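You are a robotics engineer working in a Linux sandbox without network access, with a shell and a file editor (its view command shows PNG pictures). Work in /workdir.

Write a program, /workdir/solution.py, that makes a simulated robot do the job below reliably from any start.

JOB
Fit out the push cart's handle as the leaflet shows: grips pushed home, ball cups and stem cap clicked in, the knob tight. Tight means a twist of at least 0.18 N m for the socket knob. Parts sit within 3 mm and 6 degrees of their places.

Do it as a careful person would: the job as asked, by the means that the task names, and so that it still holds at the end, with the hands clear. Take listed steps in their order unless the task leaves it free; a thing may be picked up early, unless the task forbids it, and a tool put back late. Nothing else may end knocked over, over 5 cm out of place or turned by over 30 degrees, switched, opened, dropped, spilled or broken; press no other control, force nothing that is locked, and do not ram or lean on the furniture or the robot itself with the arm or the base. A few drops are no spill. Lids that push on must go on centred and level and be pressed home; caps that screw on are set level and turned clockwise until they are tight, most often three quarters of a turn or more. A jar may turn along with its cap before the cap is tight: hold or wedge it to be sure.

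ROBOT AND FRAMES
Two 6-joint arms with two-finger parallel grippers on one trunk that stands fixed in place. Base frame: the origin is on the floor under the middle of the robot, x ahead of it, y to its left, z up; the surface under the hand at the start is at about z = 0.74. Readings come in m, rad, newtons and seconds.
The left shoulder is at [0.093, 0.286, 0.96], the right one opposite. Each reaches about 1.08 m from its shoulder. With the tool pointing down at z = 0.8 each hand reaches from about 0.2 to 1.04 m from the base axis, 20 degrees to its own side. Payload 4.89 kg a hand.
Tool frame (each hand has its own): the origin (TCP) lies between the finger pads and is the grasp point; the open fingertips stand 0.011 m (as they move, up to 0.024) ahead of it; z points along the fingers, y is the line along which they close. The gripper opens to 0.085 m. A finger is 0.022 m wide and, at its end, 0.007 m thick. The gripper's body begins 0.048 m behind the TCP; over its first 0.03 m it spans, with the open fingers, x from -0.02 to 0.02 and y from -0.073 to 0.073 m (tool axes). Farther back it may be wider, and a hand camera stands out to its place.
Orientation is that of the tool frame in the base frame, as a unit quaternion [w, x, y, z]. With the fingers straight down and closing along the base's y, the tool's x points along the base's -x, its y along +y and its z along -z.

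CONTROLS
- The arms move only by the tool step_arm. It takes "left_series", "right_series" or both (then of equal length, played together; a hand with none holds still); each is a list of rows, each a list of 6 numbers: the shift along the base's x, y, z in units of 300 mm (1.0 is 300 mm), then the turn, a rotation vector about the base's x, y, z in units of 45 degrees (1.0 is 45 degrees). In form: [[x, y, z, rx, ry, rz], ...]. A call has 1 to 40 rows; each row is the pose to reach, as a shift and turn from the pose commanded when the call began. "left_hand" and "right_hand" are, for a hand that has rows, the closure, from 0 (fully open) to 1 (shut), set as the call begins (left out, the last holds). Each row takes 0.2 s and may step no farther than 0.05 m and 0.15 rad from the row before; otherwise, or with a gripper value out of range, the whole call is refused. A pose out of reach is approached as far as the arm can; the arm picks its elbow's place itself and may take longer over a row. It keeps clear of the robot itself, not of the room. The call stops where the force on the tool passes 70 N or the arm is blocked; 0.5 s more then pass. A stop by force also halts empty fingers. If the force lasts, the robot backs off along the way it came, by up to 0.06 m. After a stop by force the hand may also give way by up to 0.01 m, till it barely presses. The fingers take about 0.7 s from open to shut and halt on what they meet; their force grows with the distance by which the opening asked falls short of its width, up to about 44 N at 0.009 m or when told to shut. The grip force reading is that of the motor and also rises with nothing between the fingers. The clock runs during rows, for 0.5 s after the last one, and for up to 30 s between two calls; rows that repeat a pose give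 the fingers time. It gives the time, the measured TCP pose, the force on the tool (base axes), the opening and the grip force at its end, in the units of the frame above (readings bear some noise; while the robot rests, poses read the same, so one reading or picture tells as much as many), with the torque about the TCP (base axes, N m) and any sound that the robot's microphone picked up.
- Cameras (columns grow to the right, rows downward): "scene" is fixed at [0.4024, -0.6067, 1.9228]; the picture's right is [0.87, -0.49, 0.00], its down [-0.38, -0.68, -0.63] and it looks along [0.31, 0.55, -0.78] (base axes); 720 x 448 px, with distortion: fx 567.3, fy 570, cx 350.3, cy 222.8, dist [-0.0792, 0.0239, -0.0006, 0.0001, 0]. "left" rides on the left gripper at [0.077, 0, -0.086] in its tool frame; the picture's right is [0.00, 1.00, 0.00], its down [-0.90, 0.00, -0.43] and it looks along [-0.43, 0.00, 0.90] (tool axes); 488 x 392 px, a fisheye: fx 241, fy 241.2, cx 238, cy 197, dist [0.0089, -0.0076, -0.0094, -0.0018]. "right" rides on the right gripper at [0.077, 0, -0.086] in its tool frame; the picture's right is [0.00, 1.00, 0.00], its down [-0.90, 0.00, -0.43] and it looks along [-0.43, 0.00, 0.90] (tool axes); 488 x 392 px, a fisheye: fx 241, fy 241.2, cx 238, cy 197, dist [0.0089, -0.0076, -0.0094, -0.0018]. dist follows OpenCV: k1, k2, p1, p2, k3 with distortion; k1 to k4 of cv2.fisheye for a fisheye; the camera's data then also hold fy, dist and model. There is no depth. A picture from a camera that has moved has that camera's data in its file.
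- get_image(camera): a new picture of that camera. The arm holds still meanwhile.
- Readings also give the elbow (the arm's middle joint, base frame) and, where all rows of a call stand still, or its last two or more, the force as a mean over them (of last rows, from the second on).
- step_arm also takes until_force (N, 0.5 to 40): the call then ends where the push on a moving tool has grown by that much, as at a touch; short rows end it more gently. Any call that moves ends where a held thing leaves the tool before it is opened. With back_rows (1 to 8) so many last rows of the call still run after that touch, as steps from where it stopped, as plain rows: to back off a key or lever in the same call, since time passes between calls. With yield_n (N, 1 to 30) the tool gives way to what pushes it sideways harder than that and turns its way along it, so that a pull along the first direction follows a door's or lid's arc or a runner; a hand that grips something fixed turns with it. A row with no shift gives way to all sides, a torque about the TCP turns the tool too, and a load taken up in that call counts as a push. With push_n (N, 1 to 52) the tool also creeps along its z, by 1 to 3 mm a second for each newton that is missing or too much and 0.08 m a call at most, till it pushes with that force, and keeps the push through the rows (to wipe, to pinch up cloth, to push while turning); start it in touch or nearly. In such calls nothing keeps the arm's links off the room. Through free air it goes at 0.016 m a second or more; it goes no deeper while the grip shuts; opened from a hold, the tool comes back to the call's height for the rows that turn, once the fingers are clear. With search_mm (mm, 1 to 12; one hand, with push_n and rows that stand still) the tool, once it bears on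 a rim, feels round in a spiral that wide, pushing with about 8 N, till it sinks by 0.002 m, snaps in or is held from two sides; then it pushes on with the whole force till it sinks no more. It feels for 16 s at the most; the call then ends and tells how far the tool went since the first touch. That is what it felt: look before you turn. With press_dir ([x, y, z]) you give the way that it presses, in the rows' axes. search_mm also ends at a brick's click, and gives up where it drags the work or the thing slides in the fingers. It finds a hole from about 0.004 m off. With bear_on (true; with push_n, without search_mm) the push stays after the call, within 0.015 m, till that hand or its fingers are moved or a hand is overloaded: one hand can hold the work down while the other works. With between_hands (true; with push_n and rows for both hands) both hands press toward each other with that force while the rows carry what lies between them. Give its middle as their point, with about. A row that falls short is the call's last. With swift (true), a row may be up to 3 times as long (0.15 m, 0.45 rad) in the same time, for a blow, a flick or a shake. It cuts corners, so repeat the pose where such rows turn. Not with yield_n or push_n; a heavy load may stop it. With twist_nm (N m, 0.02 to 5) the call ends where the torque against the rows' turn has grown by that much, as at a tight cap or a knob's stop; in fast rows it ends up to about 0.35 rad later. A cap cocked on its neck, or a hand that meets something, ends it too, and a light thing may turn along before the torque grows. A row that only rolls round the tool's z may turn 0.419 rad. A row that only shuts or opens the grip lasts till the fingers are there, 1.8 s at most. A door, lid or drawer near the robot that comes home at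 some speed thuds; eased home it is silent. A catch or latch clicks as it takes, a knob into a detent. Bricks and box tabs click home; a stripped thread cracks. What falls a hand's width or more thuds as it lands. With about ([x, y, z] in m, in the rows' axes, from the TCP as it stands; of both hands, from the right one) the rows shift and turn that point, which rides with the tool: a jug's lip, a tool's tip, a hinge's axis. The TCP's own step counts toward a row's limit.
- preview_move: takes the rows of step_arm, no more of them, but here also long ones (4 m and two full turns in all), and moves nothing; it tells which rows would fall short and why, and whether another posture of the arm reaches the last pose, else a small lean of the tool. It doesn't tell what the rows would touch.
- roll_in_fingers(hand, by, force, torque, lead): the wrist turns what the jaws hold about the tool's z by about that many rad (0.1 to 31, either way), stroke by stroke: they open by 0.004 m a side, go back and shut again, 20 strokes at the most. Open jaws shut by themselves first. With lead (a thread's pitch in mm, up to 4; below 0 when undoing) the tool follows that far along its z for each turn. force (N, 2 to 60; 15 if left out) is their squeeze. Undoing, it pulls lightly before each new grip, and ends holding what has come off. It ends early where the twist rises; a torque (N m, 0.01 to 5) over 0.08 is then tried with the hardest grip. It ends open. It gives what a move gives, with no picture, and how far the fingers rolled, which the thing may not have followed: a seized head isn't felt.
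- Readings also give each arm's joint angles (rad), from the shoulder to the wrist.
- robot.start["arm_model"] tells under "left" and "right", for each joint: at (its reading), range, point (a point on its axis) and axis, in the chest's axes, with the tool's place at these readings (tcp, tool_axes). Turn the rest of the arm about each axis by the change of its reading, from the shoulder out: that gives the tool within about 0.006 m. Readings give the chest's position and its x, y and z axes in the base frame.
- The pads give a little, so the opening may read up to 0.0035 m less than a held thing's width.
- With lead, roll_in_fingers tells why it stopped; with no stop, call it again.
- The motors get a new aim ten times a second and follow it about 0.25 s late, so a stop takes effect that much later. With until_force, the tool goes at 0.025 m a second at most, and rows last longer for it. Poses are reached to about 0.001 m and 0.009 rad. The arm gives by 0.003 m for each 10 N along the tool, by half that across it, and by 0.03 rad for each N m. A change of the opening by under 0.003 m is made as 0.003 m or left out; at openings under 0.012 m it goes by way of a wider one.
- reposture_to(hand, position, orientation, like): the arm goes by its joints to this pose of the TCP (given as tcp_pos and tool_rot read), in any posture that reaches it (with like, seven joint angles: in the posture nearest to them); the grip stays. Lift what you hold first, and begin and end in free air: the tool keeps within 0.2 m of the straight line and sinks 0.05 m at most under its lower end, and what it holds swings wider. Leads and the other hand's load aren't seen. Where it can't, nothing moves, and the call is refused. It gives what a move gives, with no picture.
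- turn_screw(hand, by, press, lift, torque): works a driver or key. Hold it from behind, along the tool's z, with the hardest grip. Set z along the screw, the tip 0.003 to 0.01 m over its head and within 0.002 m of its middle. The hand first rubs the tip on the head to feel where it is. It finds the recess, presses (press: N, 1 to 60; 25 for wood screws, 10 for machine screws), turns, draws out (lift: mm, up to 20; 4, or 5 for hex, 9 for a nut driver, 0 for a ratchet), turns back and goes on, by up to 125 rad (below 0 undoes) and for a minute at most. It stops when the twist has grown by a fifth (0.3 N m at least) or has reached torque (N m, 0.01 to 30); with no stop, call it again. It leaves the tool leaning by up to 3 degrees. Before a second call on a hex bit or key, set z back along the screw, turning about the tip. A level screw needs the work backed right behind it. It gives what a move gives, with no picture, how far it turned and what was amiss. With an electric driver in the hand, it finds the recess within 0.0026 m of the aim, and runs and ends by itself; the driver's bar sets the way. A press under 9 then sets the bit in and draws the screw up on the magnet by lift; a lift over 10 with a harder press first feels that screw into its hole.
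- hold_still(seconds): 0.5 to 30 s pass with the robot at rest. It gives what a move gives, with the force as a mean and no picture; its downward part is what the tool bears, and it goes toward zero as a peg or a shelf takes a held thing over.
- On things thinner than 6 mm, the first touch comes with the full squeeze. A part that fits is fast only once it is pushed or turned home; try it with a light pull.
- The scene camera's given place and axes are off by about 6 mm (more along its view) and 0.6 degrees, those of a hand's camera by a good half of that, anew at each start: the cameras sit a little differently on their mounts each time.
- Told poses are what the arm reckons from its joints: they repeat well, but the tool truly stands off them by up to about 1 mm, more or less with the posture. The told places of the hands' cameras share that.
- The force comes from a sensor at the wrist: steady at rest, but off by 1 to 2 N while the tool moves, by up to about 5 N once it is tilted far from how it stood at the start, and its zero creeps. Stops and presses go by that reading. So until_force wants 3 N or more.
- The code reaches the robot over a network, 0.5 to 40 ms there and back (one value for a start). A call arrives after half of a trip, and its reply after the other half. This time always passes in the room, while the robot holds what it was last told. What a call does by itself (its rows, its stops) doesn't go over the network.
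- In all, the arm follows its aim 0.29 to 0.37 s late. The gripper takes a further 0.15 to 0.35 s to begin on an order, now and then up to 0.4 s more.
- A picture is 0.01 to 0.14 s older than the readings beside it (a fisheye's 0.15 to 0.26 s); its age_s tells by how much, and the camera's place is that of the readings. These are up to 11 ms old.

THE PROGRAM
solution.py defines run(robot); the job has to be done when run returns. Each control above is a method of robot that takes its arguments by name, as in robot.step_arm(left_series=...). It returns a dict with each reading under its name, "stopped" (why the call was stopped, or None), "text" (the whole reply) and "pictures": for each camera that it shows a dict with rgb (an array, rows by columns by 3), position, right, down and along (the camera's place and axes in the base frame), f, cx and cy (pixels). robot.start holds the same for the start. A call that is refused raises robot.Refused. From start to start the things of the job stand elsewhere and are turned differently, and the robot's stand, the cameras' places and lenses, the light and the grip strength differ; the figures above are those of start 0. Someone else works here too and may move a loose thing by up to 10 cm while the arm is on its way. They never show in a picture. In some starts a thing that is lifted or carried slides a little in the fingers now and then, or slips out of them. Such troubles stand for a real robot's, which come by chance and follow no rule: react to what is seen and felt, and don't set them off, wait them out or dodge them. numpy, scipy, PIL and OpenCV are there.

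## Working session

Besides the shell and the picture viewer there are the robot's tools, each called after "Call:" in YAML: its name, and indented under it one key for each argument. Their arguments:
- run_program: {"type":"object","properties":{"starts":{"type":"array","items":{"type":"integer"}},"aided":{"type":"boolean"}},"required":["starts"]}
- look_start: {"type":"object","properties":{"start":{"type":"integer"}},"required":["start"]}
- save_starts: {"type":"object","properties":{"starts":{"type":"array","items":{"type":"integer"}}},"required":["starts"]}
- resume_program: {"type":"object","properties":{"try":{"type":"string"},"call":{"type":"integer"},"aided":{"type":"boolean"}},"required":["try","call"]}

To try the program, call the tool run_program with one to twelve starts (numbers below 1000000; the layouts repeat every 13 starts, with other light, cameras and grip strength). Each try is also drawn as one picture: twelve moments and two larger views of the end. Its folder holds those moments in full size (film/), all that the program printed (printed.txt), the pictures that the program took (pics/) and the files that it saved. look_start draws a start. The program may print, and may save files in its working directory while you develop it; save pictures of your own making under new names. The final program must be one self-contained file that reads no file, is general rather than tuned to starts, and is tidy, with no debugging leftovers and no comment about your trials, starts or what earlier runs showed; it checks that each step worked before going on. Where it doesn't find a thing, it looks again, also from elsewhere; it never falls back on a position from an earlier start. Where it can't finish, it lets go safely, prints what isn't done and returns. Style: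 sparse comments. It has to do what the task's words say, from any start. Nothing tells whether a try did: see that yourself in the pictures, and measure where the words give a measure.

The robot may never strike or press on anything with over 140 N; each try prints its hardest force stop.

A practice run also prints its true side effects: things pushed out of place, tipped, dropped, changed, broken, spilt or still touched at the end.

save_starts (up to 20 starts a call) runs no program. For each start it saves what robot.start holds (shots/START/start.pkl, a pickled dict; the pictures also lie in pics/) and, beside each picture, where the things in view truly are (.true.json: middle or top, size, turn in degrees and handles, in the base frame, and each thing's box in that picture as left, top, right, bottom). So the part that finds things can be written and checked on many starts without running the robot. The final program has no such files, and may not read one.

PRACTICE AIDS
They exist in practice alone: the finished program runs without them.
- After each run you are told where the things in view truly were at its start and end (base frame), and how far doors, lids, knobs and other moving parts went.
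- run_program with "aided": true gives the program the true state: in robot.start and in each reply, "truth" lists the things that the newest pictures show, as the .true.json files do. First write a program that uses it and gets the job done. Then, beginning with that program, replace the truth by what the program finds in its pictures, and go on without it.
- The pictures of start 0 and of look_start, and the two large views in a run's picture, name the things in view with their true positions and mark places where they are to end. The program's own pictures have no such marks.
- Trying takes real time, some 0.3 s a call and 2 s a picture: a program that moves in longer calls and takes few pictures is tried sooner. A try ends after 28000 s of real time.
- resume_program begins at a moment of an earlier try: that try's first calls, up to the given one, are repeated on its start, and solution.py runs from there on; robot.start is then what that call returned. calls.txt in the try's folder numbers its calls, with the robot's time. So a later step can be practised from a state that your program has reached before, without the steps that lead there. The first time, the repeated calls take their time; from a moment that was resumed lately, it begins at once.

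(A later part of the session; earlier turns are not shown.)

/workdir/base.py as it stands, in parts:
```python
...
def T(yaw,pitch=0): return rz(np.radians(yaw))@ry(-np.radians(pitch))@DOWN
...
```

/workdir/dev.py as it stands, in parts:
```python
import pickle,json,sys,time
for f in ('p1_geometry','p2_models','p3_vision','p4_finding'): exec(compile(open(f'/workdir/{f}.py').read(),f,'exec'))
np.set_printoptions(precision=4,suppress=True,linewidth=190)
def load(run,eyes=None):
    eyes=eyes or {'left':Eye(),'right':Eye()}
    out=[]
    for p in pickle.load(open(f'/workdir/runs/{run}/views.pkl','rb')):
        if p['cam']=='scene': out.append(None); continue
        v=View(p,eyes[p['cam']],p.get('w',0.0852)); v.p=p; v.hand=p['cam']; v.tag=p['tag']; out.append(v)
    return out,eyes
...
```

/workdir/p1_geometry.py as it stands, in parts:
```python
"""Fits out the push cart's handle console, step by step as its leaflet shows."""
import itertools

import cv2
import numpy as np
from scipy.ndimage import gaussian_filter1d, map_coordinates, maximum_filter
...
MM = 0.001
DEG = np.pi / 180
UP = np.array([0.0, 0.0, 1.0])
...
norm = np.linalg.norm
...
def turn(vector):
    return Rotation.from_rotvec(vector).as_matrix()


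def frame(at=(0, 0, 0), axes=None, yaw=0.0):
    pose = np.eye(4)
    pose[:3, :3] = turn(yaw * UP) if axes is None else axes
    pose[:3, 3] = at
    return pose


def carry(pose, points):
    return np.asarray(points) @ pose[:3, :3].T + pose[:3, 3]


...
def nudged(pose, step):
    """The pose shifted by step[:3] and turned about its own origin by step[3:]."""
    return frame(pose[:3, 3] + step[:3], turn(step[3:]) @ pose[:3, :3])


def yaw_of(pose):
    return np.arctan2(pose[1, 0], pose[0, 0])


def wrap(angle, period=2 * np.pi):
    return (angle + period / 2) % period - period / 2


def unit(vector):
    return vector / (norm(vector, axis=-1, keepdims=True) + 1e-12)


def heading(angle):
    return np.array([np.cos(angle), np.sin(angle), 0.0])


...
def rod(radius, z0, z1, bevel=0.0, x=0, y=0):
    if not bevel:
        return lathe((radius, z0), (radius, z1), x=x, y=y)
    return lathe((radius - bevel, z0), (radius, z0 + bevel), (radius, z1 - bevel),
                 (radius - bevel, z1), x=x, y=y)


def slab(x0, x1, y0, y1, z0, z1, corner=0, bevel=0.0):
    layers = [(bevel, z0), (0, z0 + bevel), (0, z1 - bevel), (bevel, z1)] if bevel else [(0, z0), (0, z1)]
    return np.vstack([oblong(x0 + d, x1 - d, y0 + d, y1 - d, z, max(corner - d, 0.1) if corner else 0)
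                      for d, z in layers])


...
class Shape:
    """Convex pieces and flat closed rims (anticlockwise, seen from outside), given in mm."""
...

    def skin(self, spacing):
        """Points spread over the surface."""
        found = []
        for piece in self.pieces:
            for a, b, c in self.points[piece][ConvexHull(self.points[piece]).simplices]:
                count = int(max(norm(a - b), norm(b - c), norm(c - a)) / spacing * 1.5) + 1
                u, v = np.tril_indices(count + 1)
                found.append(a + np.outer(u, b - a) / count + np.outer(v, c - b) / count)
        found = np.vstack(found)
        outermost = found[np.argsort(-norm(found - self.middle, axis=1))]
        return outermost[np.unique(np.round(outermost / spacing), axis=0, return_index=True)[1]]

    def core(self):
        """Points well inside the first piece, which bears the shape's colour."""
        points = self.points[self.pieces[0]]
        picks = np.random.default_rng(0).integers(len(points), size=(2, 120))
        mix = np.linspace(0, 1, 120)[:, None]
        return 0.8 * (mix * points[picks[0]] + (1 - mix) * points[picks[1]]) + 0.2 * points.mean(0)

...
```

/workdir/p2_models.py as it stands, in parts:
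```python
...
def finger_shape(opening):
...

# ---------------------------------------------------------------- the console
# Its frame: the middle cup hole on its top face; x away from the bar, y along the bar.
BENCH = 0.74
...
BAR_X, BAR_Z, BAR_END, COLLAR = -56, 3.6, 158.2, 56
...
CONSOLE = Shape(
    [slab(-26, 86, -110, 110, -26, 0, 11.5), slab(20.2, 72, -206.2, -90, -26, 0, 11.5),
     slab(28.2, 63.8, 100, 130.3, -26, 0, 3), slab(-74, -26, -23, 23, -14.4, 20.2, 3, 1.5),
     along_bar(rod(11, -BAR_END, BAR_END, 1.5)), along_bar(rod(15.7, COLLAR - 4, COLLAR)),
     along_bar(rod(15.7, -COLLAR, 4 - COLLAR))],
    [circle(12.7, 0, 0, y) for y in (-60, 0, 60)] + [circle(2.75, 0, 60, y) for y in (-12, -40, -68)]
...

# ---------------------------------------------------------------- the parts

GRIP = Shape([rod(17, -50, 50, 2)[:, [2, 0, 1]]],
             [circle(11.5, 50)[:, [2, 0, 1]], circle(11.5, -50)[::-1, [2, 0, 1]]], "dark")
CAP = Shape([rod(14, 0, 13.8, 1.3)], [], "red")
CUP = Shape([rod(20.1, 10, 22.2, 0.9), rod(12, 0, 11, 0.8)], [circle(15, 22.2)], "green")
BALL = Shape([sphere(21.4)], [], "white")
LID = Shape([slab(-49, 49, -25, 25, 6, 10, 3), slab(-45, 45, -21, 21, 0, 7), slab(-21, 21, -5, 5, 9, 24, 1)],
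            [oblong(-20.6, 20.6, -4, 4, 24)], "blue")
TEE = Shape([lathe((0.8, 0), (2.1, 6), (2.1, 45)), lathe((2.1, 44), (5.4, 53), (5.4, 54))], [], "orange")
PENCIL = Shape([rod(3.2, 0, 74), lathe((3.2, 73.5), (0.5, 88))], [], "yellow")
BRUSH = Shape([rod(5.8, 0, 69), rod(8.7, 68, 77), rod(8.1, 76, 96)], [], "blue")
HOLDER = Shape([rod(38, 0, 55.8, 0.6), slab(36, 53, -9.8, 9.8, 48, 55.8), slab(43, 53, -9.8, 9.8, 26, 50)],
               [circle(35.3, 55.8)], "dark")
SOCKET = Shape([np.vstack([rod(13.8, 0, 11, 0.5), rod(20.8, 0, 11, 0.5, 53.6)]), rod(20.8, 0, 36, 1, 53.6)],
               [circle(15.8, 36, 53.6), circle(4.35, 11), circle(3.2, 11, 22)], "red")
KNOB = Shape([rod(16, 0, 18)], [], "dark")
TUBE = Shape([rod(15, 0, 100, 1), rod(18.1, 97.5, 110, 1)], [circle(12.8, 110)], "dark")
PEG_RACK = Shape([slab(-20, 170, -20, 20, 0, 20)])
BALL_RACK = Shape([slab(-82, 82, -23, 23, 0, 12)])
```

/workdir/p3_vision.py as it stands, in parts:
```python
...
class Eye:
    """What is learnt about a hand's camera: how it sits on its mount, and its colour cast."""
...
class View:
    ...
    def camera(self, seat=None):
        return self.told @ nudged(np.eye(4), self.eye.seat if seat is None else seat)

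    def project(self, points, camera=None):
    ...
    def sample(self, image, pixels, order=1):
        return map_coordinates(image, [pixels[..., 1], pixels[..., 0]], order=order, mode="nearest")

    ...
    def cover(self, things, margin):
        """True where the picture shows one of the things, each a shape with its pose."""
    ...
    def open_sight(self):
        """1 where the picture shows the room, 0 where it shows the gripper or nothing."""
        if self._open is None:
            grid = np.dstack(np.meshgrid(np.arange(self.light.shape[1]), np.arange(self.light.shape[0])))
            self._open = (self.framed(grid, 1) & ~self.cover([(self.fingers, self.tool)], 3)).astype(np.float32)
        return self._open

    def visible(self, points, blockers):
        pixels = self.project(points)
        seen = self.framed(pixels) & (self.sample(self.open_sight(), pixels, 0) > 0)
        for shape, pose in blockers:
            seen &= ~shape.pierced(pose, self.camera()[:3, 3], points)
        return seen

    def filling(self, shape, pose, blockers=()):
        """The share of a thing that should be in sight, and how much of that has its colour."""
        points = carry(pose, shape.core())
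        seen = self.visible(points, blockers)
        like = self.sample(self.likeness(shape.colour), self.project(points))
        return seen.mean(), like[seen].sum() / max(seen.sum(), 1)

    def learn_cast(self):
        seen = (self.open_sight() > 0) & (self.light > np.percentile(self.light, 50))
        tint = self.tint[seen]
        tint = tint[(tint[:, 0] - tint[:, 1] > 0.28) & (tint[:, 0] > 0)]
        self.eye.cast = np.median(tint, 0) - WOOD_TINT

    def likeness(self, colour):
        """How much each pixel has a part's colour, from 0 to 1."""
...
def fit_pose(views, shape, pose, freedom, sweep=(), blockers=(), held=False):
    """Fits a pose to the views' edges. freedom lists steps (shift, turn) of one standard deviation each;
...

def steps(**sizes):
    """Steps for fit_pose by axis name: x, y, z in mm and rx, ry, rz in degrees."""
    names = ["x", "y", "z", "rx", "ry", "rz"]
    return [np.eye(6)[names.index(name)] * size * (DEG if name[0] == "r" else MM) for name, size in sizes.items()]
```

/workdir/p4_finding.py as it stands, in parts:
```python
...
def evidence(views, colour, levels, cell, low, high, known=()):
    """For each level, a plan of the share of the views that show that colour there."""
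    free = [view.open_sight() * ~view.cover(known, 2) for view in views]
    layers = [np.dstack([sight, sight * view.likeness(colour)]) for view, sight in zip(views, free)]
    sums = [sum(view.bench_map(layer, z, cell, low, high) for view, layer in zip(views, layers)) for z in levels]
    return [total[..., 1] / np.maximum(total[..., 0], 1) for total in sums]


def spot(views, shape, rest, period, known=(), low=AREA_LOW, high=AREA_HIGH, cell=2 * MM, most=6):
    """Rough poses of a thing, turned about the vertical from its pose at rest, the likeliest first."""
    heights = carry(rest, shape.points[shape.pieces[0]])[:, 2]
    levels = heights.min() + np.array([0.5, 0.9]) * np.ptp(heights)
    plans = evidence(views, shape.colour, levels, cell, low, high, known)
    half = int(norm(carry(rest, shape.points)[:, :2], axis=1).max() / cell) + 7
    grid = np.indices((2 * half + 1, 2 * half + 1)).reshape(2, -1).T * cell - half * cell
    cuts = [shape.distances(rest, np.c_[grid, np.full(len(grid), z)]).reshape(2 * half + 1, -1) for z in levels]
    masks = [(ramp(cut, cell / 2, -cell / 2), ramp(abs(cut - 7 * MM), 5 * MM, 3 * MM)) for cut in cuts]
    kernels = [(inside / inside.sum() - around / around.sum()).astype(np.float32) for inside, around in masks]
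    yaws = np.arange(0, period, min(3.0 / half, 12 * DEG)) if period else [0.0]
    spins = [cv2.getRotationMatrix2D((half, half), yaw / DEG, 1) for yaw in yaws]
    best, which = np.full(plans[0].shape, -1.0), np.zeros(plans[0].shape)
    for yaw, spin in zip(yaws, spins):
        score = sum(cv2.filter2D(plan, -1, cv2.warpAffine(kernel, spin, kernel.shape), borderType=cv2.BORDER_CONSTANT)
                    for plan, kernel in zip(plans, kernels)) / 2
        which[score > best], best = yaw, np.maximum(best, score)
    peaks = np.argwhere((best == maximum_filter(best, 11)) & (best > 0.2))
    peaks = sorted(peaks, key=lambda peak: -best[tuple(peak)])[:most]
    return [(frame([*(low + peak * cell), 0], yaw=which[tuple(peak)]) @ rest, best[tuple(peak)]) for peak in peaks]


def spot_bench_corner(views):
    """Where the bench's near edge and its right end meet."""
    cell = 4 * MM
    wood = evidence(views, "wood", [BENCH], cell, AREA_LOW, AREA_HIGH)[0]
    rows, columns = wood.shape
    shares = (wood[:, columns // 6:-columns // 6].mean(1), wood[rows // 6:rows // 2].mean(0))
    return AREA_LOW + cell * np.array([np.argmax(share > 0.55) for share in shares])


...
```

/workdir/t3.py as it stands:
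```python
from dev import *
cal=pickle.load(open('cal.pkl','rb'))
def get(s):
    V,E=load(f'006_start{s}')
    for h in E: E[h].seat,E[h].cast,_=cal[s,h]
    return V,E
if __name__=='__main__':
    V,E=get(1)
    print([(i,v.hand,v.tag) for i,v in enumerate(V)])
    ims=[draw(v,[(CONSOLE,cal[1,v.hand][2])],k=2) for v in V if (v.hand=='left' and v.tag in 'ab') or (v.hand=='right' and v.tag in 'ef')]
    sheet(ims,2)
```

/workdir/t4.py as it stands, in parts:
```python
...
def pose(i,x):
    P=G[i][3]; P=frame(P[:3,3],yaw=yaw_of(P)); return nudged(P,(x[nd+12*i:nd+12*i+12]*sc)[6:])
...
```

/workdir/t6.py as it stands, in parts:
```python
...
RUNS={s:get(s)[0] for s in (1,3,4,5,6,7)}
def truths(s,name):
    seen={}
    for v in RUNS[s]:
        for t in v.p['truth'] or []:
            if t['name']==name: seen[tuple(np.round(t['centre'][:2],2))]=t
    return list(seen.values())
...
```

View /workdir/v/a.png

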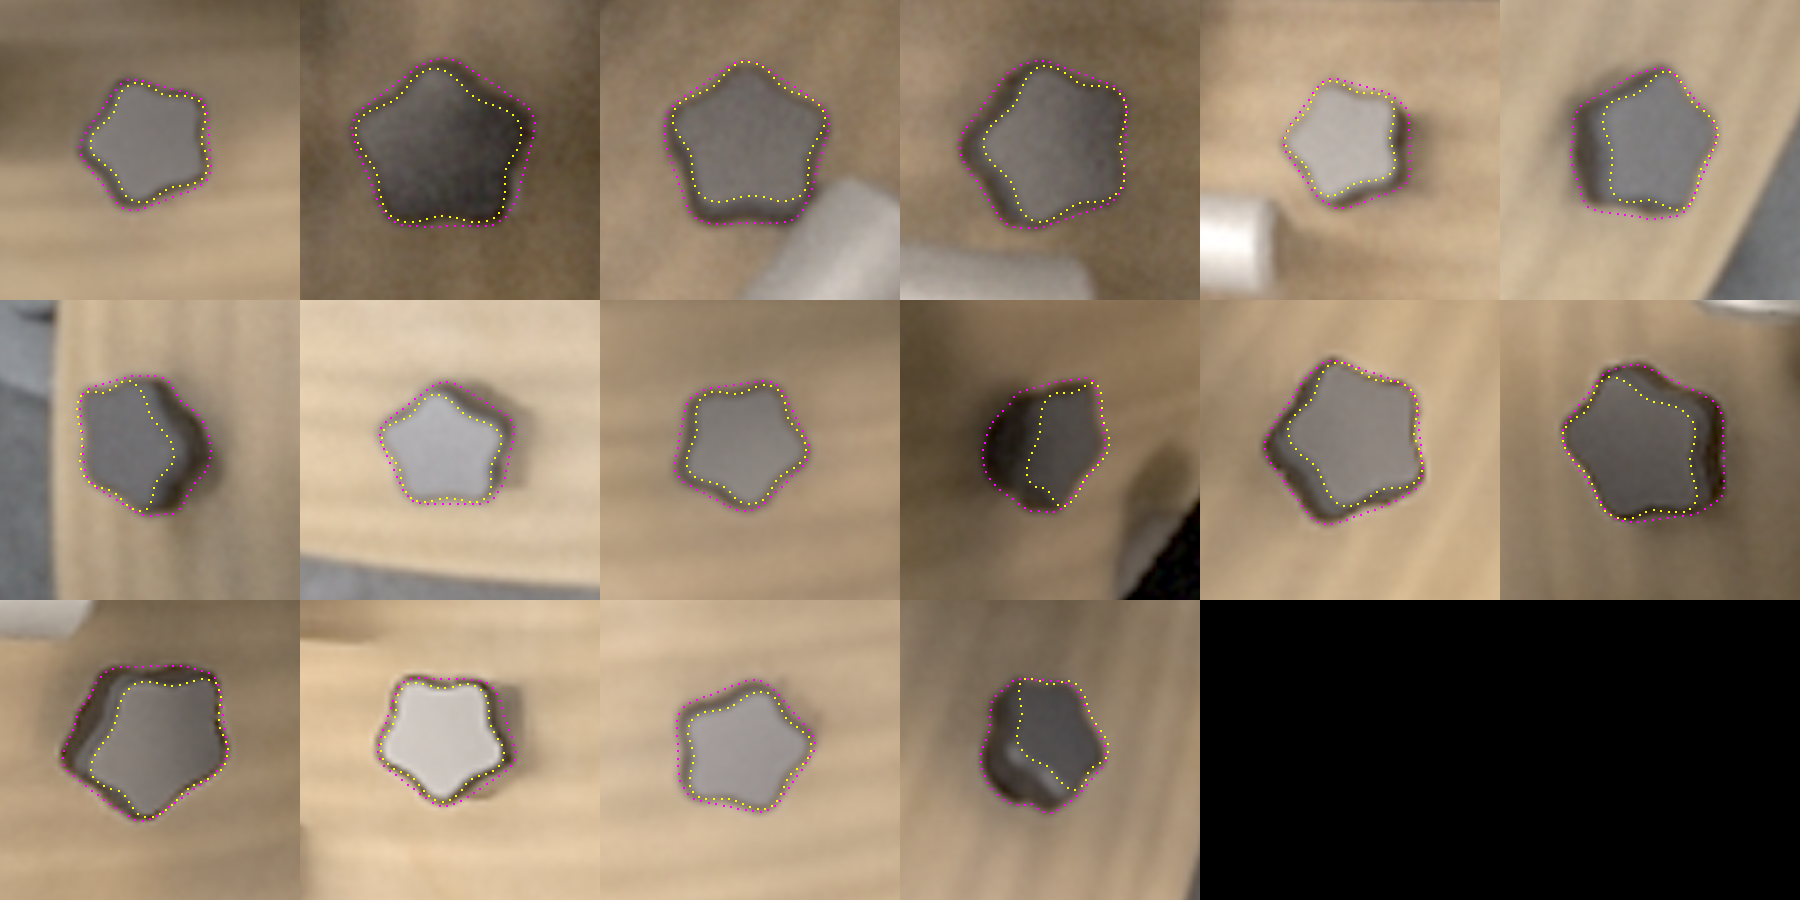

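```bash
cd /workdir && python3 - <<'EOF'
s=open('p2_models.py').read()
s=s.replace('KNOB = Shape([rod(16, 0, 18)], [], "dark")','KNOB = Shape([np.vstack([star(15.1, 11), star(15.1, 20), star(12.4, 22.6)]), rod(10.2, 0, 12)], [star(13.8, 22.6)], "dark")')
s+='''BOARD = Shape([slab(-78, 92, -97, 97, -50, -40), slab(-22, 82, -60, 60, -41, -25)])
STUDS = Shape([rod(4.5, 20, 30, x=-54), rod(4, 0, 21, x=46, y=-130), rod(3, 0, 10, x=46, y=-152)])


def at(x, y, z, yaw=0):
    return frame(np.array([x, y, z]) * MM, yaw=yaw * DEG)


@dataclass(eq=False)
class Kind:
    """A sort of part. Lengths are in mm; heights count from its own origin."""
    name: str
    shape: Shape
    seats: list
    entry: float             # how far it travels from the mouth of its seat until it is home
    width: float             # what the jaws close on
    hold: tuple              # the middle of that
    tip: float               # the lowest that the fingertips may come
    period: float = 0.0      # degrees after which it looks the same again; 0 if round
    rest: float = 0.0        # the height of its origin over the bench, where it is laid out
    press: float = 0.0       # newtons that click it in
    pitches: tuple = (0, 15, 30)
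    across: tuple = tuple(range(0, 360, 15))


GRIPS = Kind("foam grip", GRIP, [at(BAR_X, side * (COLLAR + 50), BAR_Z, -90 * side) for side in (1, -1)],
             BAR_END - COLLAR, 33, (-28, 0, 0), -12, period=180, rest=16.5, pitches=(0, 15, -15), across=(0, 180))
CAPS = Kind("stem cap", CAP, [at(-54, 0, 20.2)], 9.6, 28, (0, 0, 9), 2.5, press=32)
CUPS = Kind("ball cup", CUP, [at(0, y, -10) for y in (-60, 0, 60)], 10, 40, (0, 0, 18), 12, press=32)
BALLS = Kind("golf ball", BALL, [at(0, y, 27.5) for y in (-60, 0, 60)], 6, 42.7, (0, 0, 0), -11, rest=30,
             pitches=(0, 15, 25, 35, 45))
LIDS = Kind("lid", LID, [at(57, 55, -6, 90)], 6, 10, (0, 0, 19), 12, period=180, across=(0, 180))
TEES = Kind("golf tee", TEE, [at(60, y, -20) for y in (-12, -40, -68)], 20, 11, (0, 0, 53), 38, rest=5,
            pitches=(0, 15, 25, 35, 45))
PENCILS = Kind("pencil", PENCIL, [at(60, -96, -20)], 20, 7, (0, 0, 64), 48, rest=5, pitches=(0, 15, 25, 35, 45))
BRUSHES = Kind("brush", BRUSH, [at(-4, -96, -20)], 20, 18, (0, 0, 72), 58, rest=5, pitches=(0, 15, 25, 35, 45))
HOLDERS = Kind("drink holder", HOLDER, [at(46, 169.2, -48, -90)], 22, 3, (0, -36.6, 46), 34, period=360,
               pitches=(0, 15), across=(0, 180))
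SOCKETS = Kind("umbrella socket", SOCKET, [at(46, -130, 0, -90)], 21, 42, (53.6, 0, 26), 14, period=360, pitches=(0, 15))
KNOBS = Kind("knob", KNOB, [at(46, -130, 11)], 10, 31, (0, 1.4, 17), 9, period=72, pitches=(0,), across=(0, 180))
TUBES = Kind("umbrella tube", TUBE, [at(46, -183.6, 11)], 25, 36, (0, 0, 103), 88)
STEPS = [GRIPS, CAPS, CUPS, BALLS, LIDS, TEES, PENCILS, BRUSHES, HOLDERS, SOCKETS, KNOBS, TUBES]
'''
s=s.replace('''# ---------------------------------------------------------------- the parts
''','''
# ---------------------------------------------------------------- the parts

def star(radius, z):
    angle = np.arange(60) * np.pi / 30
    spoke = radius + 1.7 * np.sin(5 * angle)
    return np.c_[spoke * np.cos(angle), spoke * np.sin(angle), np.full(60, z)]

''')
s=s.replace('''# ---------------------------------------------------------------- the console''','''@lru_cache(maxsize=None)
def hand_points(opening_mm):
    """The surface of the gripper, its camera and the wrist."""
    fingers = finger_shape(opening_mm * MM)
    fine, coarse = fingers.skin(3.5 * MM), fingers.skin(7 * MM)
    bulk = Shape([slab(30, 100, -24, 24, -135, -72), rod(45, -300, -140)]).skin(12 * MM)
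    return np.vstack([fine[fine[:, 2] > -20 * MM], coarse[coarse[:, 2] <= -20 * MM], bulk])


# ---------------------------------------------------------------- the console''')
open('p2_models.py','w').write(s)
s=open('p1_geometry.py').read()
s=s.replace('import itertools\n','import itertools\nfrom dataclasses import dataclass\nfrom functools import cached_property, lru_cache\n')
s=s.replace('    def core(self):','    @cached_property\n    def core(self):')
s=s.replace('    def skin(self, spacing):','    @lru_cache(maxsize=64)\n    def skin(self, spacing):')
s=s.replace('''def yaw_of(pose):''','''def between(start, end):
    """The step that nudges start into end."""
    return np.r_[end[:3, 3] - start[:3, 3], Rotation.from_matrix(end[:3, :3] @ start[:3, :3].T).as_rotvec()]


def swing(source, target):
    """The least turn, as a vector, that takes one direction into another."""
    axis = np.cross(source, target)
    return unit(axis) * np.arctan2(norm(axis), source @ target)


def yaw_of(pose):''')
open('p1_geometry.py','w').write(s)
s=open('p3_vision.py').read()
s=s.replace('shape.core()','shape.core')
a=s.index('def steps(')
s=s[:a]+'''def steps(pivot=(0, 0, 0), **sizes):
    """Steps for fit_pose by axis name: x, y, z in mm; rx, ry, rz in degrees about a pivot off the origin."""
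    names = ["x", "y", "z", "rx", "ry", "rz"]
    rows = [np.eye(6)[names.index(name)] * size * (DEG if name[0] == "r" else MM) for name, size in sizes.items()]
    return [np.r_[row[:3] + np.cross(pivot, row[3:]), row[3:]] for row in rows]
'''
open('p3_vision.py','w').write(s)
EOF
cat > p5_hands.py <<'EOF'


# ---------------------------------------------------------------- the arms

DOWN = np.diag([-1.0, 1.0, -1.0])
OPEN = 0.085


class Trouble(Exception):
    """A step did not go as planned."""


def pointing(yaw, pitch=0.0):
    """Tool axes with the fingers down, closing across the heading yaw and swung toward it by pitch."""
    return turn(yaw * UP) @ turn([0, -pitch, 0]) @ DOWN


class Hand:
    def __init__(self, rig, side):
        self.rig, self.side = rig, side
        self.sign = 1 if side == "left" else -1
        self.base = np.array(rig.reply["chest position"]) + rig.reply["arm_model"][side]["point"][0]
        self.home = frame([0.62, 0.42 * self.sign + 0.04, 1.0], pointing(0))
        self.eye = Eye()
        self.bias = np.zeros(6)
        self.part = self.held = None

    def reading(self, name):
        return np.array(self.rig.reply[f"{self.side}_{name}"], float)

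    @property
    def told(self):
        return frame(self.reading("tcp_pos"), Rotation.from_quat(np.roll(self.reading("tool_rot"), -1)).as_matrix())

    @property
    def tool(self):
        return nudged(self.told, self.bias)

    @property
    def width(self):
        return float(self.reading("gripper_width"))

    def look(self):
        reply = self.rig.call("get_image", camera=self.side)
        view = View(reply["pictures"][self.side], self.eye, self.width)
        self.bias = between(self.told, view.tool)
        if self.eye.cast is None:
            view.learn_cast()
        return view

    def posture(self, pose):
        """For a tool pose: the arm's heading, its stretch from shoulder to wrist, and the wrist's roll and fold."""
        wrist = pose[:3, 3] - 0.242 * pose[:3, 2] - self.base
        bearing = np.arctan2(wrist[1], wrist[0]) + self.sign * np.arcsin(0.134 / max(norm(wrist[:2]), 0.134))
        ahead, side = heading(bearing), heading(bearing + np.pi / 2)
        link = unit(np.cross(pose[:3, 2], side))
        wrist = wrist - 0.1 * link
        roll = np.arctan2(-pose[:3, 0] @ np.cross(link, pose[:3, 2]), -pose[:3, 0] @ link)
        return bearing, np.hypot(wrist @ ahead, wrist[2]), roll, abs(pose[:3, 2] @ side)

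    def reaches(self, pose):
        _, stretch, roll, fold = self.posture(pose)
        return 0.25 < stretch < 0.806 and abs(roll) < 2.8 and fold < 0.9

    def _spread(self, pose):
        """A pose as position, lean from straight down, and yaw counted the way that the wrist can turn."""
        lean = swing(-UP, pose[:3, 2])
        bearing, _, roll, _ = self.posture(pose)
        yaw = yaw_of(turn(-lean) @ pose[:3, :3] @ DOWN)
        return np.r_[pose[:3, 3], lean, bearing + roll + wrap(yaw - bearing - roll)]

    def line(self, start, end, stride):
        """Poses from start, which is left out, to end."""
        a, b = self._spread(start), self._spread(end)
        count = int(max(norm(b[:3] - a[:3]) / stride, (norm(b[3:6] - a[3:6]) + abs(b[6] - a[6])) / 0.135)) + 1
        return [frame(row[:3], turn(row[3:6]) @ pointing(row[6])) for row in np.linspace(a, b, count + 1)[1:]]

    def order(self, poses, opening=None, start=None):
        start = self.tool if start is None else start
        rows = [(between(start, pose) / np.repeat([0.3, np.pi / 4], 3)).tolist() for pose in poses]
        order = {f"{self.side}_series": rows}
        if opening is not None:
            order[f"{self.side}_hand"] = float(np.clip(1 - opening / OPEN, 0, 1))
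        return order

    def play(self, poses, opening=None, **options):
        """Runs through the poses, a row each; returns why the arm was stopped, if it was."""
        start = self.tool
        while poses:
            count = min([40] + [k for k, pose in enumerate(poses) if norm(between(start, pose)[3:]) > 2.6])
            stopped = self.rig.call("step_arm", **self.order(poses[:count], opening, start), **options)["stopped"]
            if stopped:
                return stopped
            start, poses = poses[count - 1], poses[count:]
        return None

    def move(self, *goals, opening=None, stride=0.04, rest=0):
        """Goes through free air by way of the goals."""
        poses, last = [], self.tool
        for goal in goals:
            if norm(between(last, goal)) > 1e-5:
                poses += poses[-1:] + self.line(last, goal, stride)
            last = goal
        stopped = self.play((poses or [last]) + [last] * rest, opening)
        miss = between(self.tool, last)
        if stopped or norm(miss[:3]) > 0.015 or norm(miss[3:]) > 0.1:
            raise Trouble(f"the {self.side} arm did not arrive: {stopped or 'it fell short'}")

    def feel(self, goal, force, stride=5 * MM):
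        """Goes to the goal, or until it touches; returns whether it did touch."""
        stopped = self.play(self.line(self.tool, goal, stride), until_force=force)
        if stopped and "left the tool" in stopped:
            raise Trouble("the part left the fingers")
        return bool(stopped)

    def jaws(self, opening):
        self.play([self.tool], opening)


class Rig:
    def __init__(self, robot):
        self.robot, self.reply = robot, robot.start
        self.hands = [Hand(self, "left"), Hand(self, "right")]

    def call(self, name, **arguments):
        try:
            self.reply = {**self.reply, **getattr(self.robot, name)(**arguments)}
        except self.robot.Refused as refusal:
            raise Trouble(f"{name} was refused: {refusal}") from refusal
        return self.reply

    def move_both(self, goals):
        lines = [hand.line(hand.tool, goal, 0.04) for hand, goal in zip(self.hands, goals)]
        count = max(map(len, lines)) + 2
        orders = [hand.order(line + line[-1:] * (count - len(line)), OPEN) for hand, line in zip(self.hands, lines)]
        if self.call("step_arm", **orders[0], **orders[1])["stopped"]:
            raise Trouble(f"the arms were stopped: {self.reply['stopped']}")
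EOF
python3 - <<'EOF'
s=open('/workdir/dev.py').read()
s=s.replace("'p4_finding')","'p4_finding','p5_hands')")
open('/workdir/dev.py','w').write(s)
EOF
cat > t15.py <<'EOF'
from dev import *
class R: start=pickle.load(open('shots/0/start.pkl','rb'))
rig=Rig(R)
for h in rig.hands:
    print(h.base,h.posture(h.tool),h.reading('joint angles'))
    print(h.posture(frame([.8,0.1,.8],pointing(1.0))),h._spread(frame([.8,0.1,.8],pointing(2.7,.3))))
h=rig.hands[1]
for p in (0,15,25,35,45): print(p,[round(h.posture(frame([1.01,-.04,z],pointing(.3,p*DEG)))[1],3) for z in (.81,.88,.93)],[round(rig.hands[0].posture(frame([1.045,.4,z],pointing(.7,p*DEG)))[1],3) for z in (.78,.85)])
t=time.time(); print(hand_points(40).shape,time.time()-t)
print(h.posture(frame([.88,.02,.9],pointing(25*DEG,28*DEG))),h.posture(frame([.84,.02,.9],pointing(10*DEG))),rig.hands[0].posture(frame([.84,.13,.9],pointing(0))))
EOF
python3 t15.py
```

```text
[0.0601 0.42   0.9602] (np.float64(0.23891601156314077), np.float64(0.591290534057516), np.float64(-0.23891601156314074), np.float64(0.0)) [-0.239  0.274  0.     1.524  1.798  1.571 -0.239]
(np.float64(-0.24119770083880945), np.float64(0.6997167112377012), np.float64(1.2411977008388095), np.float64(0.0)) [ 0.8     0.1     0.8     0.1282  0.2712 -0.      2.7   ]
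[ 0.0601 -0.42    0.9602] (np.float64(0.0812457533080106), np.float64(0.6065689278358275), np.float64(-0.08324575264134432), np.float64(0.0)) [0.082 0.349 0.    1.468 1.817 1.571 0.084]
(np.float64(0.4638810737676201), np.float64(0.7985696203922812), np.float64(0.5361189262323799), np.float64(0.0)) [ 0.8     0.1     0.8     0.1282  0.2712 -0.      2.7   ]
0 [np.float64(0.919), np.float64(0.928), np.float64(0.938)] [np.float64(0.878), np.float64(0.886)]
15 [np.float64(0.857), np.float64(0.864), np.float64(0.873)] [np.float64(0.832), np.float64(0.838)]
25 [np.float64(0.821), np.float64(0.826), np.float64(0.834)] [np.float64(0.807), np.float64(0.811)]
35 [np.float64(0.793), np.float64(0.795), np.float64(0.8)] [np.float64(0.788), np.float64(0.789)]
45 [np.float64(0.773), np.float64(0.772), np.float64(0.774)] [np.float64(0.777), np.float64(0.774)]
(2736, 3) 0.16338682174682617
(np.float64(0.33560770748861946), np.float64(0.7255299835808801), np.float64(0.08900079087030428), np.float64(0.047207419987187936)) (np.float64(0.3634524741351681), np.float64(0.8061416435488798), np.float64(-0.18891954893573515), np.float64(0.0)) (np.float64(-0.1942515215443723), np.float64(0.7437721349249519), np.float64(0.19425152154437236), np.float64(0.0))
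```

```bash
cd /workdir && python3 - <<'EOF'
s=open('p2_models.py').read()
a=s.index('PEG_RACK'); b=s.index('BOARD =')
s=s[:a]+s[b:]
a=s.index('@dataclass')
s=s[:a]+'''@dataclass(eq=False)
class Kind:
    """A sort of part. Lengths are in mm, angles in degrees; heights count from the part's origin."""
    name: str
    shape: Shape
    seats: list
    entry: float             # its way from the mouth of its seat to home
    width: float             # what the jaws close on
    hold: tuple              # the middle of that
    tip: float               # the lowest that the fingertips may come
    period: float = 0        # the turn after which it looks the same; 0 if it is round
    keyed: bool = False      # whether it has to be turned one way in its seat
    rest: float = 0          # its height over the bench as it is laid out
    press: float = 0         # newtons that click it in
    pitches: tuple = (0, 15, 30)
    across: tuple = (0,)     # the ways that the hand may head
    around: tuple = (0,)     # turns of the whole grasp about the part's axis


STEEP = (0, 15, 25, 35, 45)
GRIPS = Kind("foam grip", GRIP, [at(BAR_X, side * (COLLAR + 50), BAR_Z, -90 * side) for side in (1, -1)],
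             BAR_END - COLLAR, 33, (-28, 0, 0), -12, 180, True, rest=16.5, pitches=(0, 15, -15), across=(0, 180))
CAPS = Kind("stem cap", CAP, [at(-54, 0, 20.2)], 9.6, 28, (0, 0, 9), 2.5, press=32)
CUPS = Kind("ball cup", CUP, [at(0, y, -10) for y in (-60, 0, 60)], 10, 40, (0, 0, 18), 12, press=32)
BALLS = Kind("golf ball", BALL, [at(0, y, 27.5) for y in (-60, 0, 60)], 6, 42.7, (0, 0, 0), -11, rest=30, pitches=STEEP)
LIDS = Kind("lid", LID, [at(57, 55, -6, 90)], 6, 10, (0, 0, 19), 12, 180, True, across=(0, 180))
TEES = Kind("golf tee", TEE, [at(60, y, -20) for y in (-12, -40, -68)], 20, 11, (0, 0, 53), 38, rest=5, pitches=STEEP)
PENCILS = Kind("pencil", PENCIL, [at(60, -96, -20)], 20, 7, (0, 0, 64), 48, rest=5, pitches=STEEP)
BRUSHES = Kind("brush", BRUSH, [at(-4, -96, -20)], 20, 18, (0, 0, 72), 58, rest=5, pitches=STEEP)
HOLDERS = Kind("drink holder", HOLDER, [at(46, 169.2, -48, -90)], 22, 3, (0, -36.6, 46), 34, 360, True,
               pitches=(0, 15), across=(0, 180), around=(0, 180, 40, 140, -45, -135, -90))
SOCKETS = Kind("umbrella socket", SOCKET, [at(46, -130, 0, -90)], 21, 42, (53.6, 0, 26), 14, 360, True,
               pitches=(0, 15), across=tuple(range(0, 360, 30)))
KNOBS = Kind("knob", KNOB, [at(46, -130, 11)], 10, 31, (0, 1.4, 17), 9, 72, pitches=(0, 15, 30), across=(0, 180))
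TUBES = Kind("umbrella tube", TUBE, [at(46, -183.6, 11)], 25, 36, (0, 0, 103), 88)
STEPS = [GRIPS, CAPS, CUPS, BALLS, LIDS, TEES, PENCILS, BRUSHES, HOLDERS, SOCKETS, KNOBS, TUBES]
'''
open('p2_models.py','w').write(s)
s=open('p4_finding.py').read()
s=s.replace('''    plans = evidence(views, shape.colour, levels, cell, low, high, known)
    half = int(norm(carry(rest, shape.points)[:, :2], axis=1).max() / cell) + 7
''','''    half = int(norm(carry(rest, shape.points)[:, :2], axis=1).max() / cell) + 7
    plans = evidence(views, shape.colour, levels, cell, low - half * cell, high + half * cell, known)
''').replace('''    peaks = np.argwhere(''','''    best, which = best[half:-half, half:-half], which[half:-half, half:-half]
    peaks = np.argwhere(''')
s=s.replace('''def spot_bench_corner''','''def refine(views, kind, pose, blockers, sweep=8):
    """Fits a loose part's pose to the nearest views that show it; also returns how well it fits, from 0 to 1."""
    sights = [(view, *view.filling(kind.shape, pose, blockers)) for view in views]
    views = sorted((view for view, share, fill in sights if share > 0.4 and fill > 0.3),
                   key=lambda view: norm(view.camera()[:3, 3] - pose[:3, 3]))[:3]
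    if not views:
        return pose, 0.0
    turns = {"rz": 1.0} if kind.period else {}
    leans = {"rx": 2.0, "ry": 2.0} if kind is TEES else {}
    freedom = steps(pose[:3, :3] @ kind.shape.middle, x=1, y=1, **turns, z=0.15, **leans)
    reach = (sweep, sweep) + ((30 if kind is KNOBS else sweep),) * len(turns)
    pose, support = fit_pose(views, kind.shape, pose, freedom, reach, blockers)
    return pose, support * max(view.filling(kind.shape, pose, blockers)[1] for view in views)


def find(views, kind, known, low, high, count=1):
    """The poses of up to count parts of a kind that stand between two corners and are none of the known things."""
    rough = spot(views, kind.shape, frame((BENCH + kind.rest * MM) * UP), kind.period * DEG, known, low, high,
                 most=count + 5)
    fitted = [(*refine(views, kind, pose, known), score) for pose, score in rough]
    found = []
    for pose, quality, score in sorted(fitted, key=lambda entry: -entry[1] - entry[2]):
        if quality > 0.4 and all(norm(pose[:3, 3] - other[:3, 3]) > 0.02 for other in found):
            found.append(pose)
    return found[:count]


def rack_under(poses, margin, height):
    """The wooden block that a row of parts stands in."""
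    first, last = max(itertools.combinations(poses, 2), key=lambda pair: norm(pair[0][:3, 3] - pair[1][:3, 3]))
    x, y = (last - first)[:2, 3] / MM
    return (Shape([slab(-margin, np.hypot(x, y) + margin, -margin, margin, 0, height)]),
            frame([*first[:2, 3], BENCH], yaw=np.arctan2(y, x)))


def spot_bench_corner''')
open('p4_finding.py','w').write(s)
EOF
cat > t16.py <<'EOF'
from t6 import *
N={GRIPS:'foam grip',CAPS:'stem cap',CUPS:'ball cup',BALLS:'golf ball',LIDS:'console lid',TEES:'golf tee',PENCILS:'score pencil',BRUSHES:'club brush',HOLDERS:'drink holder',SOCKETS:'umbrella socket',TUBES:'umbrella tube',KNOBS:'knob'}
_r=refine
for s in RUNS:
    V=RUNS[s]; t0=time.time(); P=cal[s,'left'][2]
    known=[(CONSOLE,P),(BOARD,P)]; low=spot_bench_corner(V); print(s)
    for k in (LIDS,SOCKETS,CAPS,CUPS,BALLS,BRUSHES,TEES,PENCILS,HOLDERS,GRIPS,TUBES,KNOBS):
        log=[]
        def refine(*a,**kw):
            r=_r(*a,**kw); log.append(r); return r
        F=find(V,k,known,low+.01,np.array([1.1,.6]),len(k.seats)); T=truths(s,N[k]); known+=[(k.shape,p) for p in F]
        def err(p):
            q=carry(p,k.shape.middle); e=min([norm(q[:2]-t['centre'][:2])*1e3 for t in T]+[999])
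            return (f'*{e:.1f}' if e<12 else f'({q[0]:.2f},{q[1]:.2f})')+('!' if any(p is f for f in F) else '')
        print('  ',k.name,' '.join(f'{q:.2f}{err(p)}' for p,q in log if q>.2))
    print(time.time()-t0)
EOF
python3 t16.py
```

```text
1
   lid 
   umbrella socket 
   stem cap 
   ball cup 
   golf ball 
   brush 
   golf tee 
   pencil 
   drink holder 
   foam grip 
   umbrella tube 
   knob 
10.539628982543945
3
   lid 
   umbrella socket 
   stem cap 
   ball cup 
   golf ball 
   brush 
   golf tee 
   pencil 
   drink holder 
   foam grip 
   umbrella tube 
   knob 
9.414228916168213
4
   lid 
   umbrella socket 
   stem cap 
   ball cup 
   golf ball 
   brush 
   golf tee 
   pencil 
   drink holder 
   foam grip 
   umbrella tube 
   knob 
9.59709644317627
5
   lid 
   umbrella socket 
   stem cap 
   ball cup 
   golf ball 
   brush 
   golf tee 
   pencil 
   drink holder 
   foam grip 
   umbrella tube 
   knob 
9.917704343795776
6
   lid 
   umbrella socket 
   stem cap 
   ball cup 
   golf ball 
   brush 
   golf tee 
   pencil 
   drink holder 
   foam grip 
   umbrella tube 
   knob 
10.405076503753662
7
   lid 
   umbrella socket 
   stem cap 
   ball cup 
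   golf ball 
   brush 
   golf tee 
   pencil 
   drink holder 
   foam grip 
   umbrella tube 
   knob 
9.588813543319702
```

```bash
cd /workdir && sed -i 's/^        F=find/        import dev; dev.refine=refine\n        F=find/' t16.py && python3 t16.py
```

```text
1
   lid 0.72*1.5!
   umbrella socket 0.85*1.1! 0.28*6.2 0.54(0.86,-0.21)
   stem cap 1.00*1.2!
   ball cup 0.78(0.83,0.24)! 0.77*1.4! 0.89(0.84,0.43)!
   golf ball 0.72*3.0! 0.64*2.9! 0.75*3.0! 0.24(0.99,-0.06) 0.22(1.01,0.13) 0.30(1.03,0.08) 0.29(1.09,0.30) 0.30(1.05,0.22)
   brush 0.42*1.6!
   golf tee 0.42*0.6! 0.50*1.1! 0.55*1.7! 0.54(0.97,-0.31) 0.65(0.98,-0.27) 0.36(0.98,-0.35) 0.57(0.99,-0.29)
   pencil 0.60*0.9! 0.35(0.96,-0.33)
   drink holder 0.88*1.9! 0.21(0.78,-0.21) 0.21(0.77,-0.18) 0.21(1.02,-0.01)
   foam grip 0.87*0.5! 0.83*1.4! 0.28(0.77,-0.17) 0.25(1.08,0.16) 0.26(1.01,0.00)
   umbrella tube 0.74*1.3! 0.25(0.76,-0.21) 0.30(0.61,-0.21)
   knob 0.84(0.76,-0.21)! 0.25(1.02,0.04) 0.23(1.00,-0.04) 0.23(1.06,0.14) 0.28(1.09,0.29)
10.626925706863403
3
   lid 0.81*1.1!
   umbrella socket 0.89*1.3! 0.41*1.7 0.42(0.74,-0.22)
   stem cap 1.00*0.3!
   ball cup 0.89*0.7! 0.92(0.89,0.32)! 0.90(0.86,0.46)!
   golf ball 0.66*1.4! 0.82*0.6! 0.72*1.4! 0.37(1.00,-0.23) 0.28(0.99,-0.09) 0.38(1.00,0.06)
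   brush 0.39*1.4
   golf tee 0.46*1.2! 0.38*1.4 0.52*1.1! 0.42(0.91,-0.24) 0.57(0.93,-0.24)!
   pencil 0.63*2.0! 0.46(0.93,-0.28)
   drink holder 0.90*0.8! 0.22(0.68,0.12) 0.23(0.66,-0.02) 0.24(0.66,-0.02) 0.20(0.99,-0.20)
   foam grip 0.84*0.6! 0.77*0.8! 0.39(0.61,-0.27) 0.44(0.66,0.04) 0.33(1.05,-0.21)
   umbrella tube 0.42(0.62,-0.27)! 0.27(0.62,-0.20) 0.24(1.00,-0.10) 0.25(0.85,0.09) 0.20(0.98,0.60)
   knob 0.74(0.78,-0.07)! 0.39(0.64,-0.24) 0.36(1.00,0.11) 0.41(1.02,-0.03) 0.33(1.03,-0.01) 0.29(0.99,-0.21)
10.269232511520386
4
   lid 0.79*1.4!
   umbrella socket 0.89*0.7! 0.39*3.4 0.30(0.81,-0.18)
   stem cap 0.94*0.9!
   ball cup 0.91*0.6! 0.79(0.89,0.29)! 0.89(0.85,0.45)!
   golf ball 0.69*2.8! 0.57*3.0! 0.68*2.2! 0.37(1.01,-0.14) 0.30(1.02,-0.01) 0.20(1.00,0.03) 0.36(1.04,0.14)
   brush 0.39*1.7
   golf tee 0.40*1.2! 0.42*1.6! 0.48*1.3! 0.23(0.90,-0.28) 0.67(0.93,-0.29)
   pencil 0.55*1.2! 0.38(0.90,-0.26)
   drink holder 0.84*0.9! 0.20(1.04,-0.11)
   foam grip 0.74*1.5! 0.85*1.1! 0.34(0.68,0.10) 0.20(1.07,0.20) 0.22(1.04,0.05) 0.29(1.01,-0.08)
   umbrella tube 0.61*1.6!
   knob 0.84(0.64,-0.10)! 0.38(1.07,0.19) 0.31(1.01,-0.05) 0.39(1.04,0.06) 0.21(1.00,-0.12) 0.37(1.06,0.09)
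9.965008020401001
5
   lid 0.82*0.7!
   umbrella socket 0.84*1.2! 0.26*10.0 0.46(0.87,-0.23)
   stem cap 1.00*0.9! 0.34(1.08,0.22)
   ball cup 0.88*0.1! 0.88(0.84,0.42)! 0.94(0.85,0.35)!
   golf ball 0.78*1.6! 0.81*0.6! 0.74*0.5! 0.28(1.02,0.03) 0.24(0.99,0.22) 0.21(0.99,0.28) 0.35(1.02,0.18)
   brush 0.41*1.0!
   golf tee 0.44*0.5! 0.39*0.5 0.43*0.3!
   pencil 0.56*0.6!
   drink holder 0.92*1.2! 0.20(1.04,0.08) 0.21(0.67,0.03)
   foam grip 0.85*0.5! 0.60*0.4! 0.23(0.70,-0.30) 0.27(1.05,0.27) 0.21(0.72,-0.24)
   umbrella tube 0.59*0.4! 0.22(0.62,-0.20) 0.27(0.74,-0.21) 0.25(1.07,0.08) 0.20(0.71,-0.25)
   knob 0.76(0.74,-0.21)! 0.27(1.02,0.15) 0.28(1.02,0.06) 0.45(1.06,0.39) 0.31(1.03,0.25) 0.23(1.04,0.21)
9.549578666687012
6
   lid 0.76*1.7!
   umbrella socket 0.85*0.9! 0.35*1.1 0.60(0.87,-0.27)
   stem cap 0.99*0.7! 0.30(1.10,-0.02)
   ball cup 0.92*1.0! 0.87*2.0! 0.86(0.95,0.25)!
   golf ball 0.66*1.1! 0.73*1.9! 0.68*0.6! 0.39(1.08,-0.19) 0.35(1.06,-0.05) 0.28(1.02,-0.00) 0.39(1.04,0.10)
   brush 0.45*0.5!
   golf tee 0.48*1.5! 0.62*1.9! 0.49*1.4! 0.55(0.94,-0.28) 0.26(0.93,-0.31) 0.32(0.95,-0.31)
   pencil 0.63*0.9! 0.24(0.90,-0.26)
   drink holder 0.83*1.0!
   foam grip 0.99*1.3! 0.85*0.3! 0.26(0.70,-0.07) 0.23(0.75,-0.21) 0.29(1.07,-0.16) 0.38(1.07,-0.12)
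   umbrella tube 0.86*1.4! 0.29(0.61,-0.21) 0.22(0.61,-0.31) 0.21(1.02,0.18)
   knob 0.94(0.72,-0.11)! 0.37(1.06,-0.08) 0.39(1.07,0.02) 0.37(1.05,0.15) 0.29(1.07,-0.02) 0.36(1.08,-0.16)
9.681575298309326
7
   lid 0.78*1.6!
   umbrella socket 0.84*1.2! 0.33*2.3 0.32(0.64,0.29)
   stem cap 0.98*0.7! 0.24(1.09,0.16)
   ball cup 0.75*1.1! 0.83(0.85,0.37)! 0.85(0.84,0.43)!
   golf ball 0.68*1.9! 0.80*0.4! 0.72*1.3! 0.40(1.08,-0.03) 0.27(0.98,0.21) 0.30(1.04,0.10) 0.27(1.01,0.35)
   brush 0.34*1.6
   golf tee 0.44*0.8! 0.43*0.6! 0.46*0.6! 0.62(0.93,-0.23)
   pencil 0.58*0.8! 0.37(0.90,-0.16)
   drink holder 0.78(0.76,0.36)! 0.28(1.09,0.01) 0.20(0.63,-0.35)
   foam grip 0.89*0.3! 0.85*0.9! 0.21(1.01,0.32) 0.27(1.06,0.04)
   umbrella tube 0.82*0.7! 0.21(0.62,-0.20) 0.33(1.08,0.26) 0.24(0.98,0.60)
   knob 0.83(0.67,-0.21)! 0.35(1.06,0.07) 0.30(1.07,-0.01) 0.25(1.04,0.17) 0.33(1.05,0.15) 0.45(1.07,0.22)
9.099854707717896
```

```bash
cd /workdir && cat > t17.py <<'EOF'
from t6 import *
for s in RUNS:
    V=RUNS[s]; A=[];H=[];B=[]
    for t in truths(s,'golf tee'):
        for v in V:
            if v.hand=='right' and norm(v.camera()[:3,3]-t['centre'])<.28:
                p,_=fit_pose([v],TEE,frame([*t['centre'][:2],.745]),steps(x=1,y=1),(4,4))
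                for L,z in ((A,.035),(H,.054)):
                    q=carry(p,[[0,0,z]])
                    if v.visible(q,[])[0]: L.append([v.sample(v.tint[...,c],v.project(q))[0]-v.eye.cast[c] for c in (0,1)])
    v=V[3]; m=v.likeness('orange')*~v.cover([(TEE,frame([*t['centre'][:2],.745])) for t in truths(s,'golf tee')]+[(BRUSH,frame([*t['centre'][:2],.745])) for t in truths(s,'club brush')],5)*v.open_sight()
    o=(v.tint-v.eye.cast)[m>.4]
    print(s,'shaft',np.percentile(A,[10,50,90],axis=0).T.round(2).tolist(),'head',np.percentile(H,[10,50,90],axis=0).T.round(2).tolist(),'other',len(o),np.percentile(o,[10,50,90],axis=0).T.round(2).tolist(),np.median(v.light[m>.4]))
EOF
python3 t17.py
```

```text
1 shaft [[0.71, 0.73, 0.73], [-1.29, -1.23, -1.2]] head [[0.59, 0.61, 0.61], [-1.21, -1.2, -1.05]] other 335 [[0.28, 0.32, 0.53], [-1.52, -1.01, -0.46]] 4.050272
3 shaft [[0.61, 0.68, 0.71], [-1.21, -1.11, -1.01]] head [[0.5, 0.51, 0.57], [-0.97, -0.93, -0.8]] other 349 [[0.29, 0.32, 0.39], [-1.66, -1.19, -0.56]] 3.845878
4 shaft [[0.62, 0.67, 0.68], [-1.11, -0.96, -0.85]] head [[0.49, 0.55, 0.63], [-1.08, -0.9, -0.83]] other 440 [[0.29, 0.32, 0.36], [-1.56, -1.23, -0.65]] 4.033301
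5 shaft [[0.58, 0.61, 0.65], [-0.98, -0.92, -0.85]] head [[0.47, 0.55, 0.58], [-1.07, -1.04, -0.97]] other 300 [[0.28, 0.4, 0.49], [-1.43, -0.7, -0.5]] 3.208582
6 shaft [[0.83, 0.84, 0.84], [-1.39, -1.37, -1.29]] head [[0.58, 0.62, 0.64], [-1.31, -1.08, -0.95]] other 1040 [[0.3, 0.35, 0.4], [-1.64, -0.56, -0.47]] 3.8248062
7 shaft [[0.62, 0.69, 0.75], [-1.32, -1.05, -0.94]] head [[0.36, 0.4, 0.46], [-0.84, -0.74, -0.67]] other 596 [[0.29, 0.35, 0.43], [-1.62, -0.9, -0.46]] 3.95788
```

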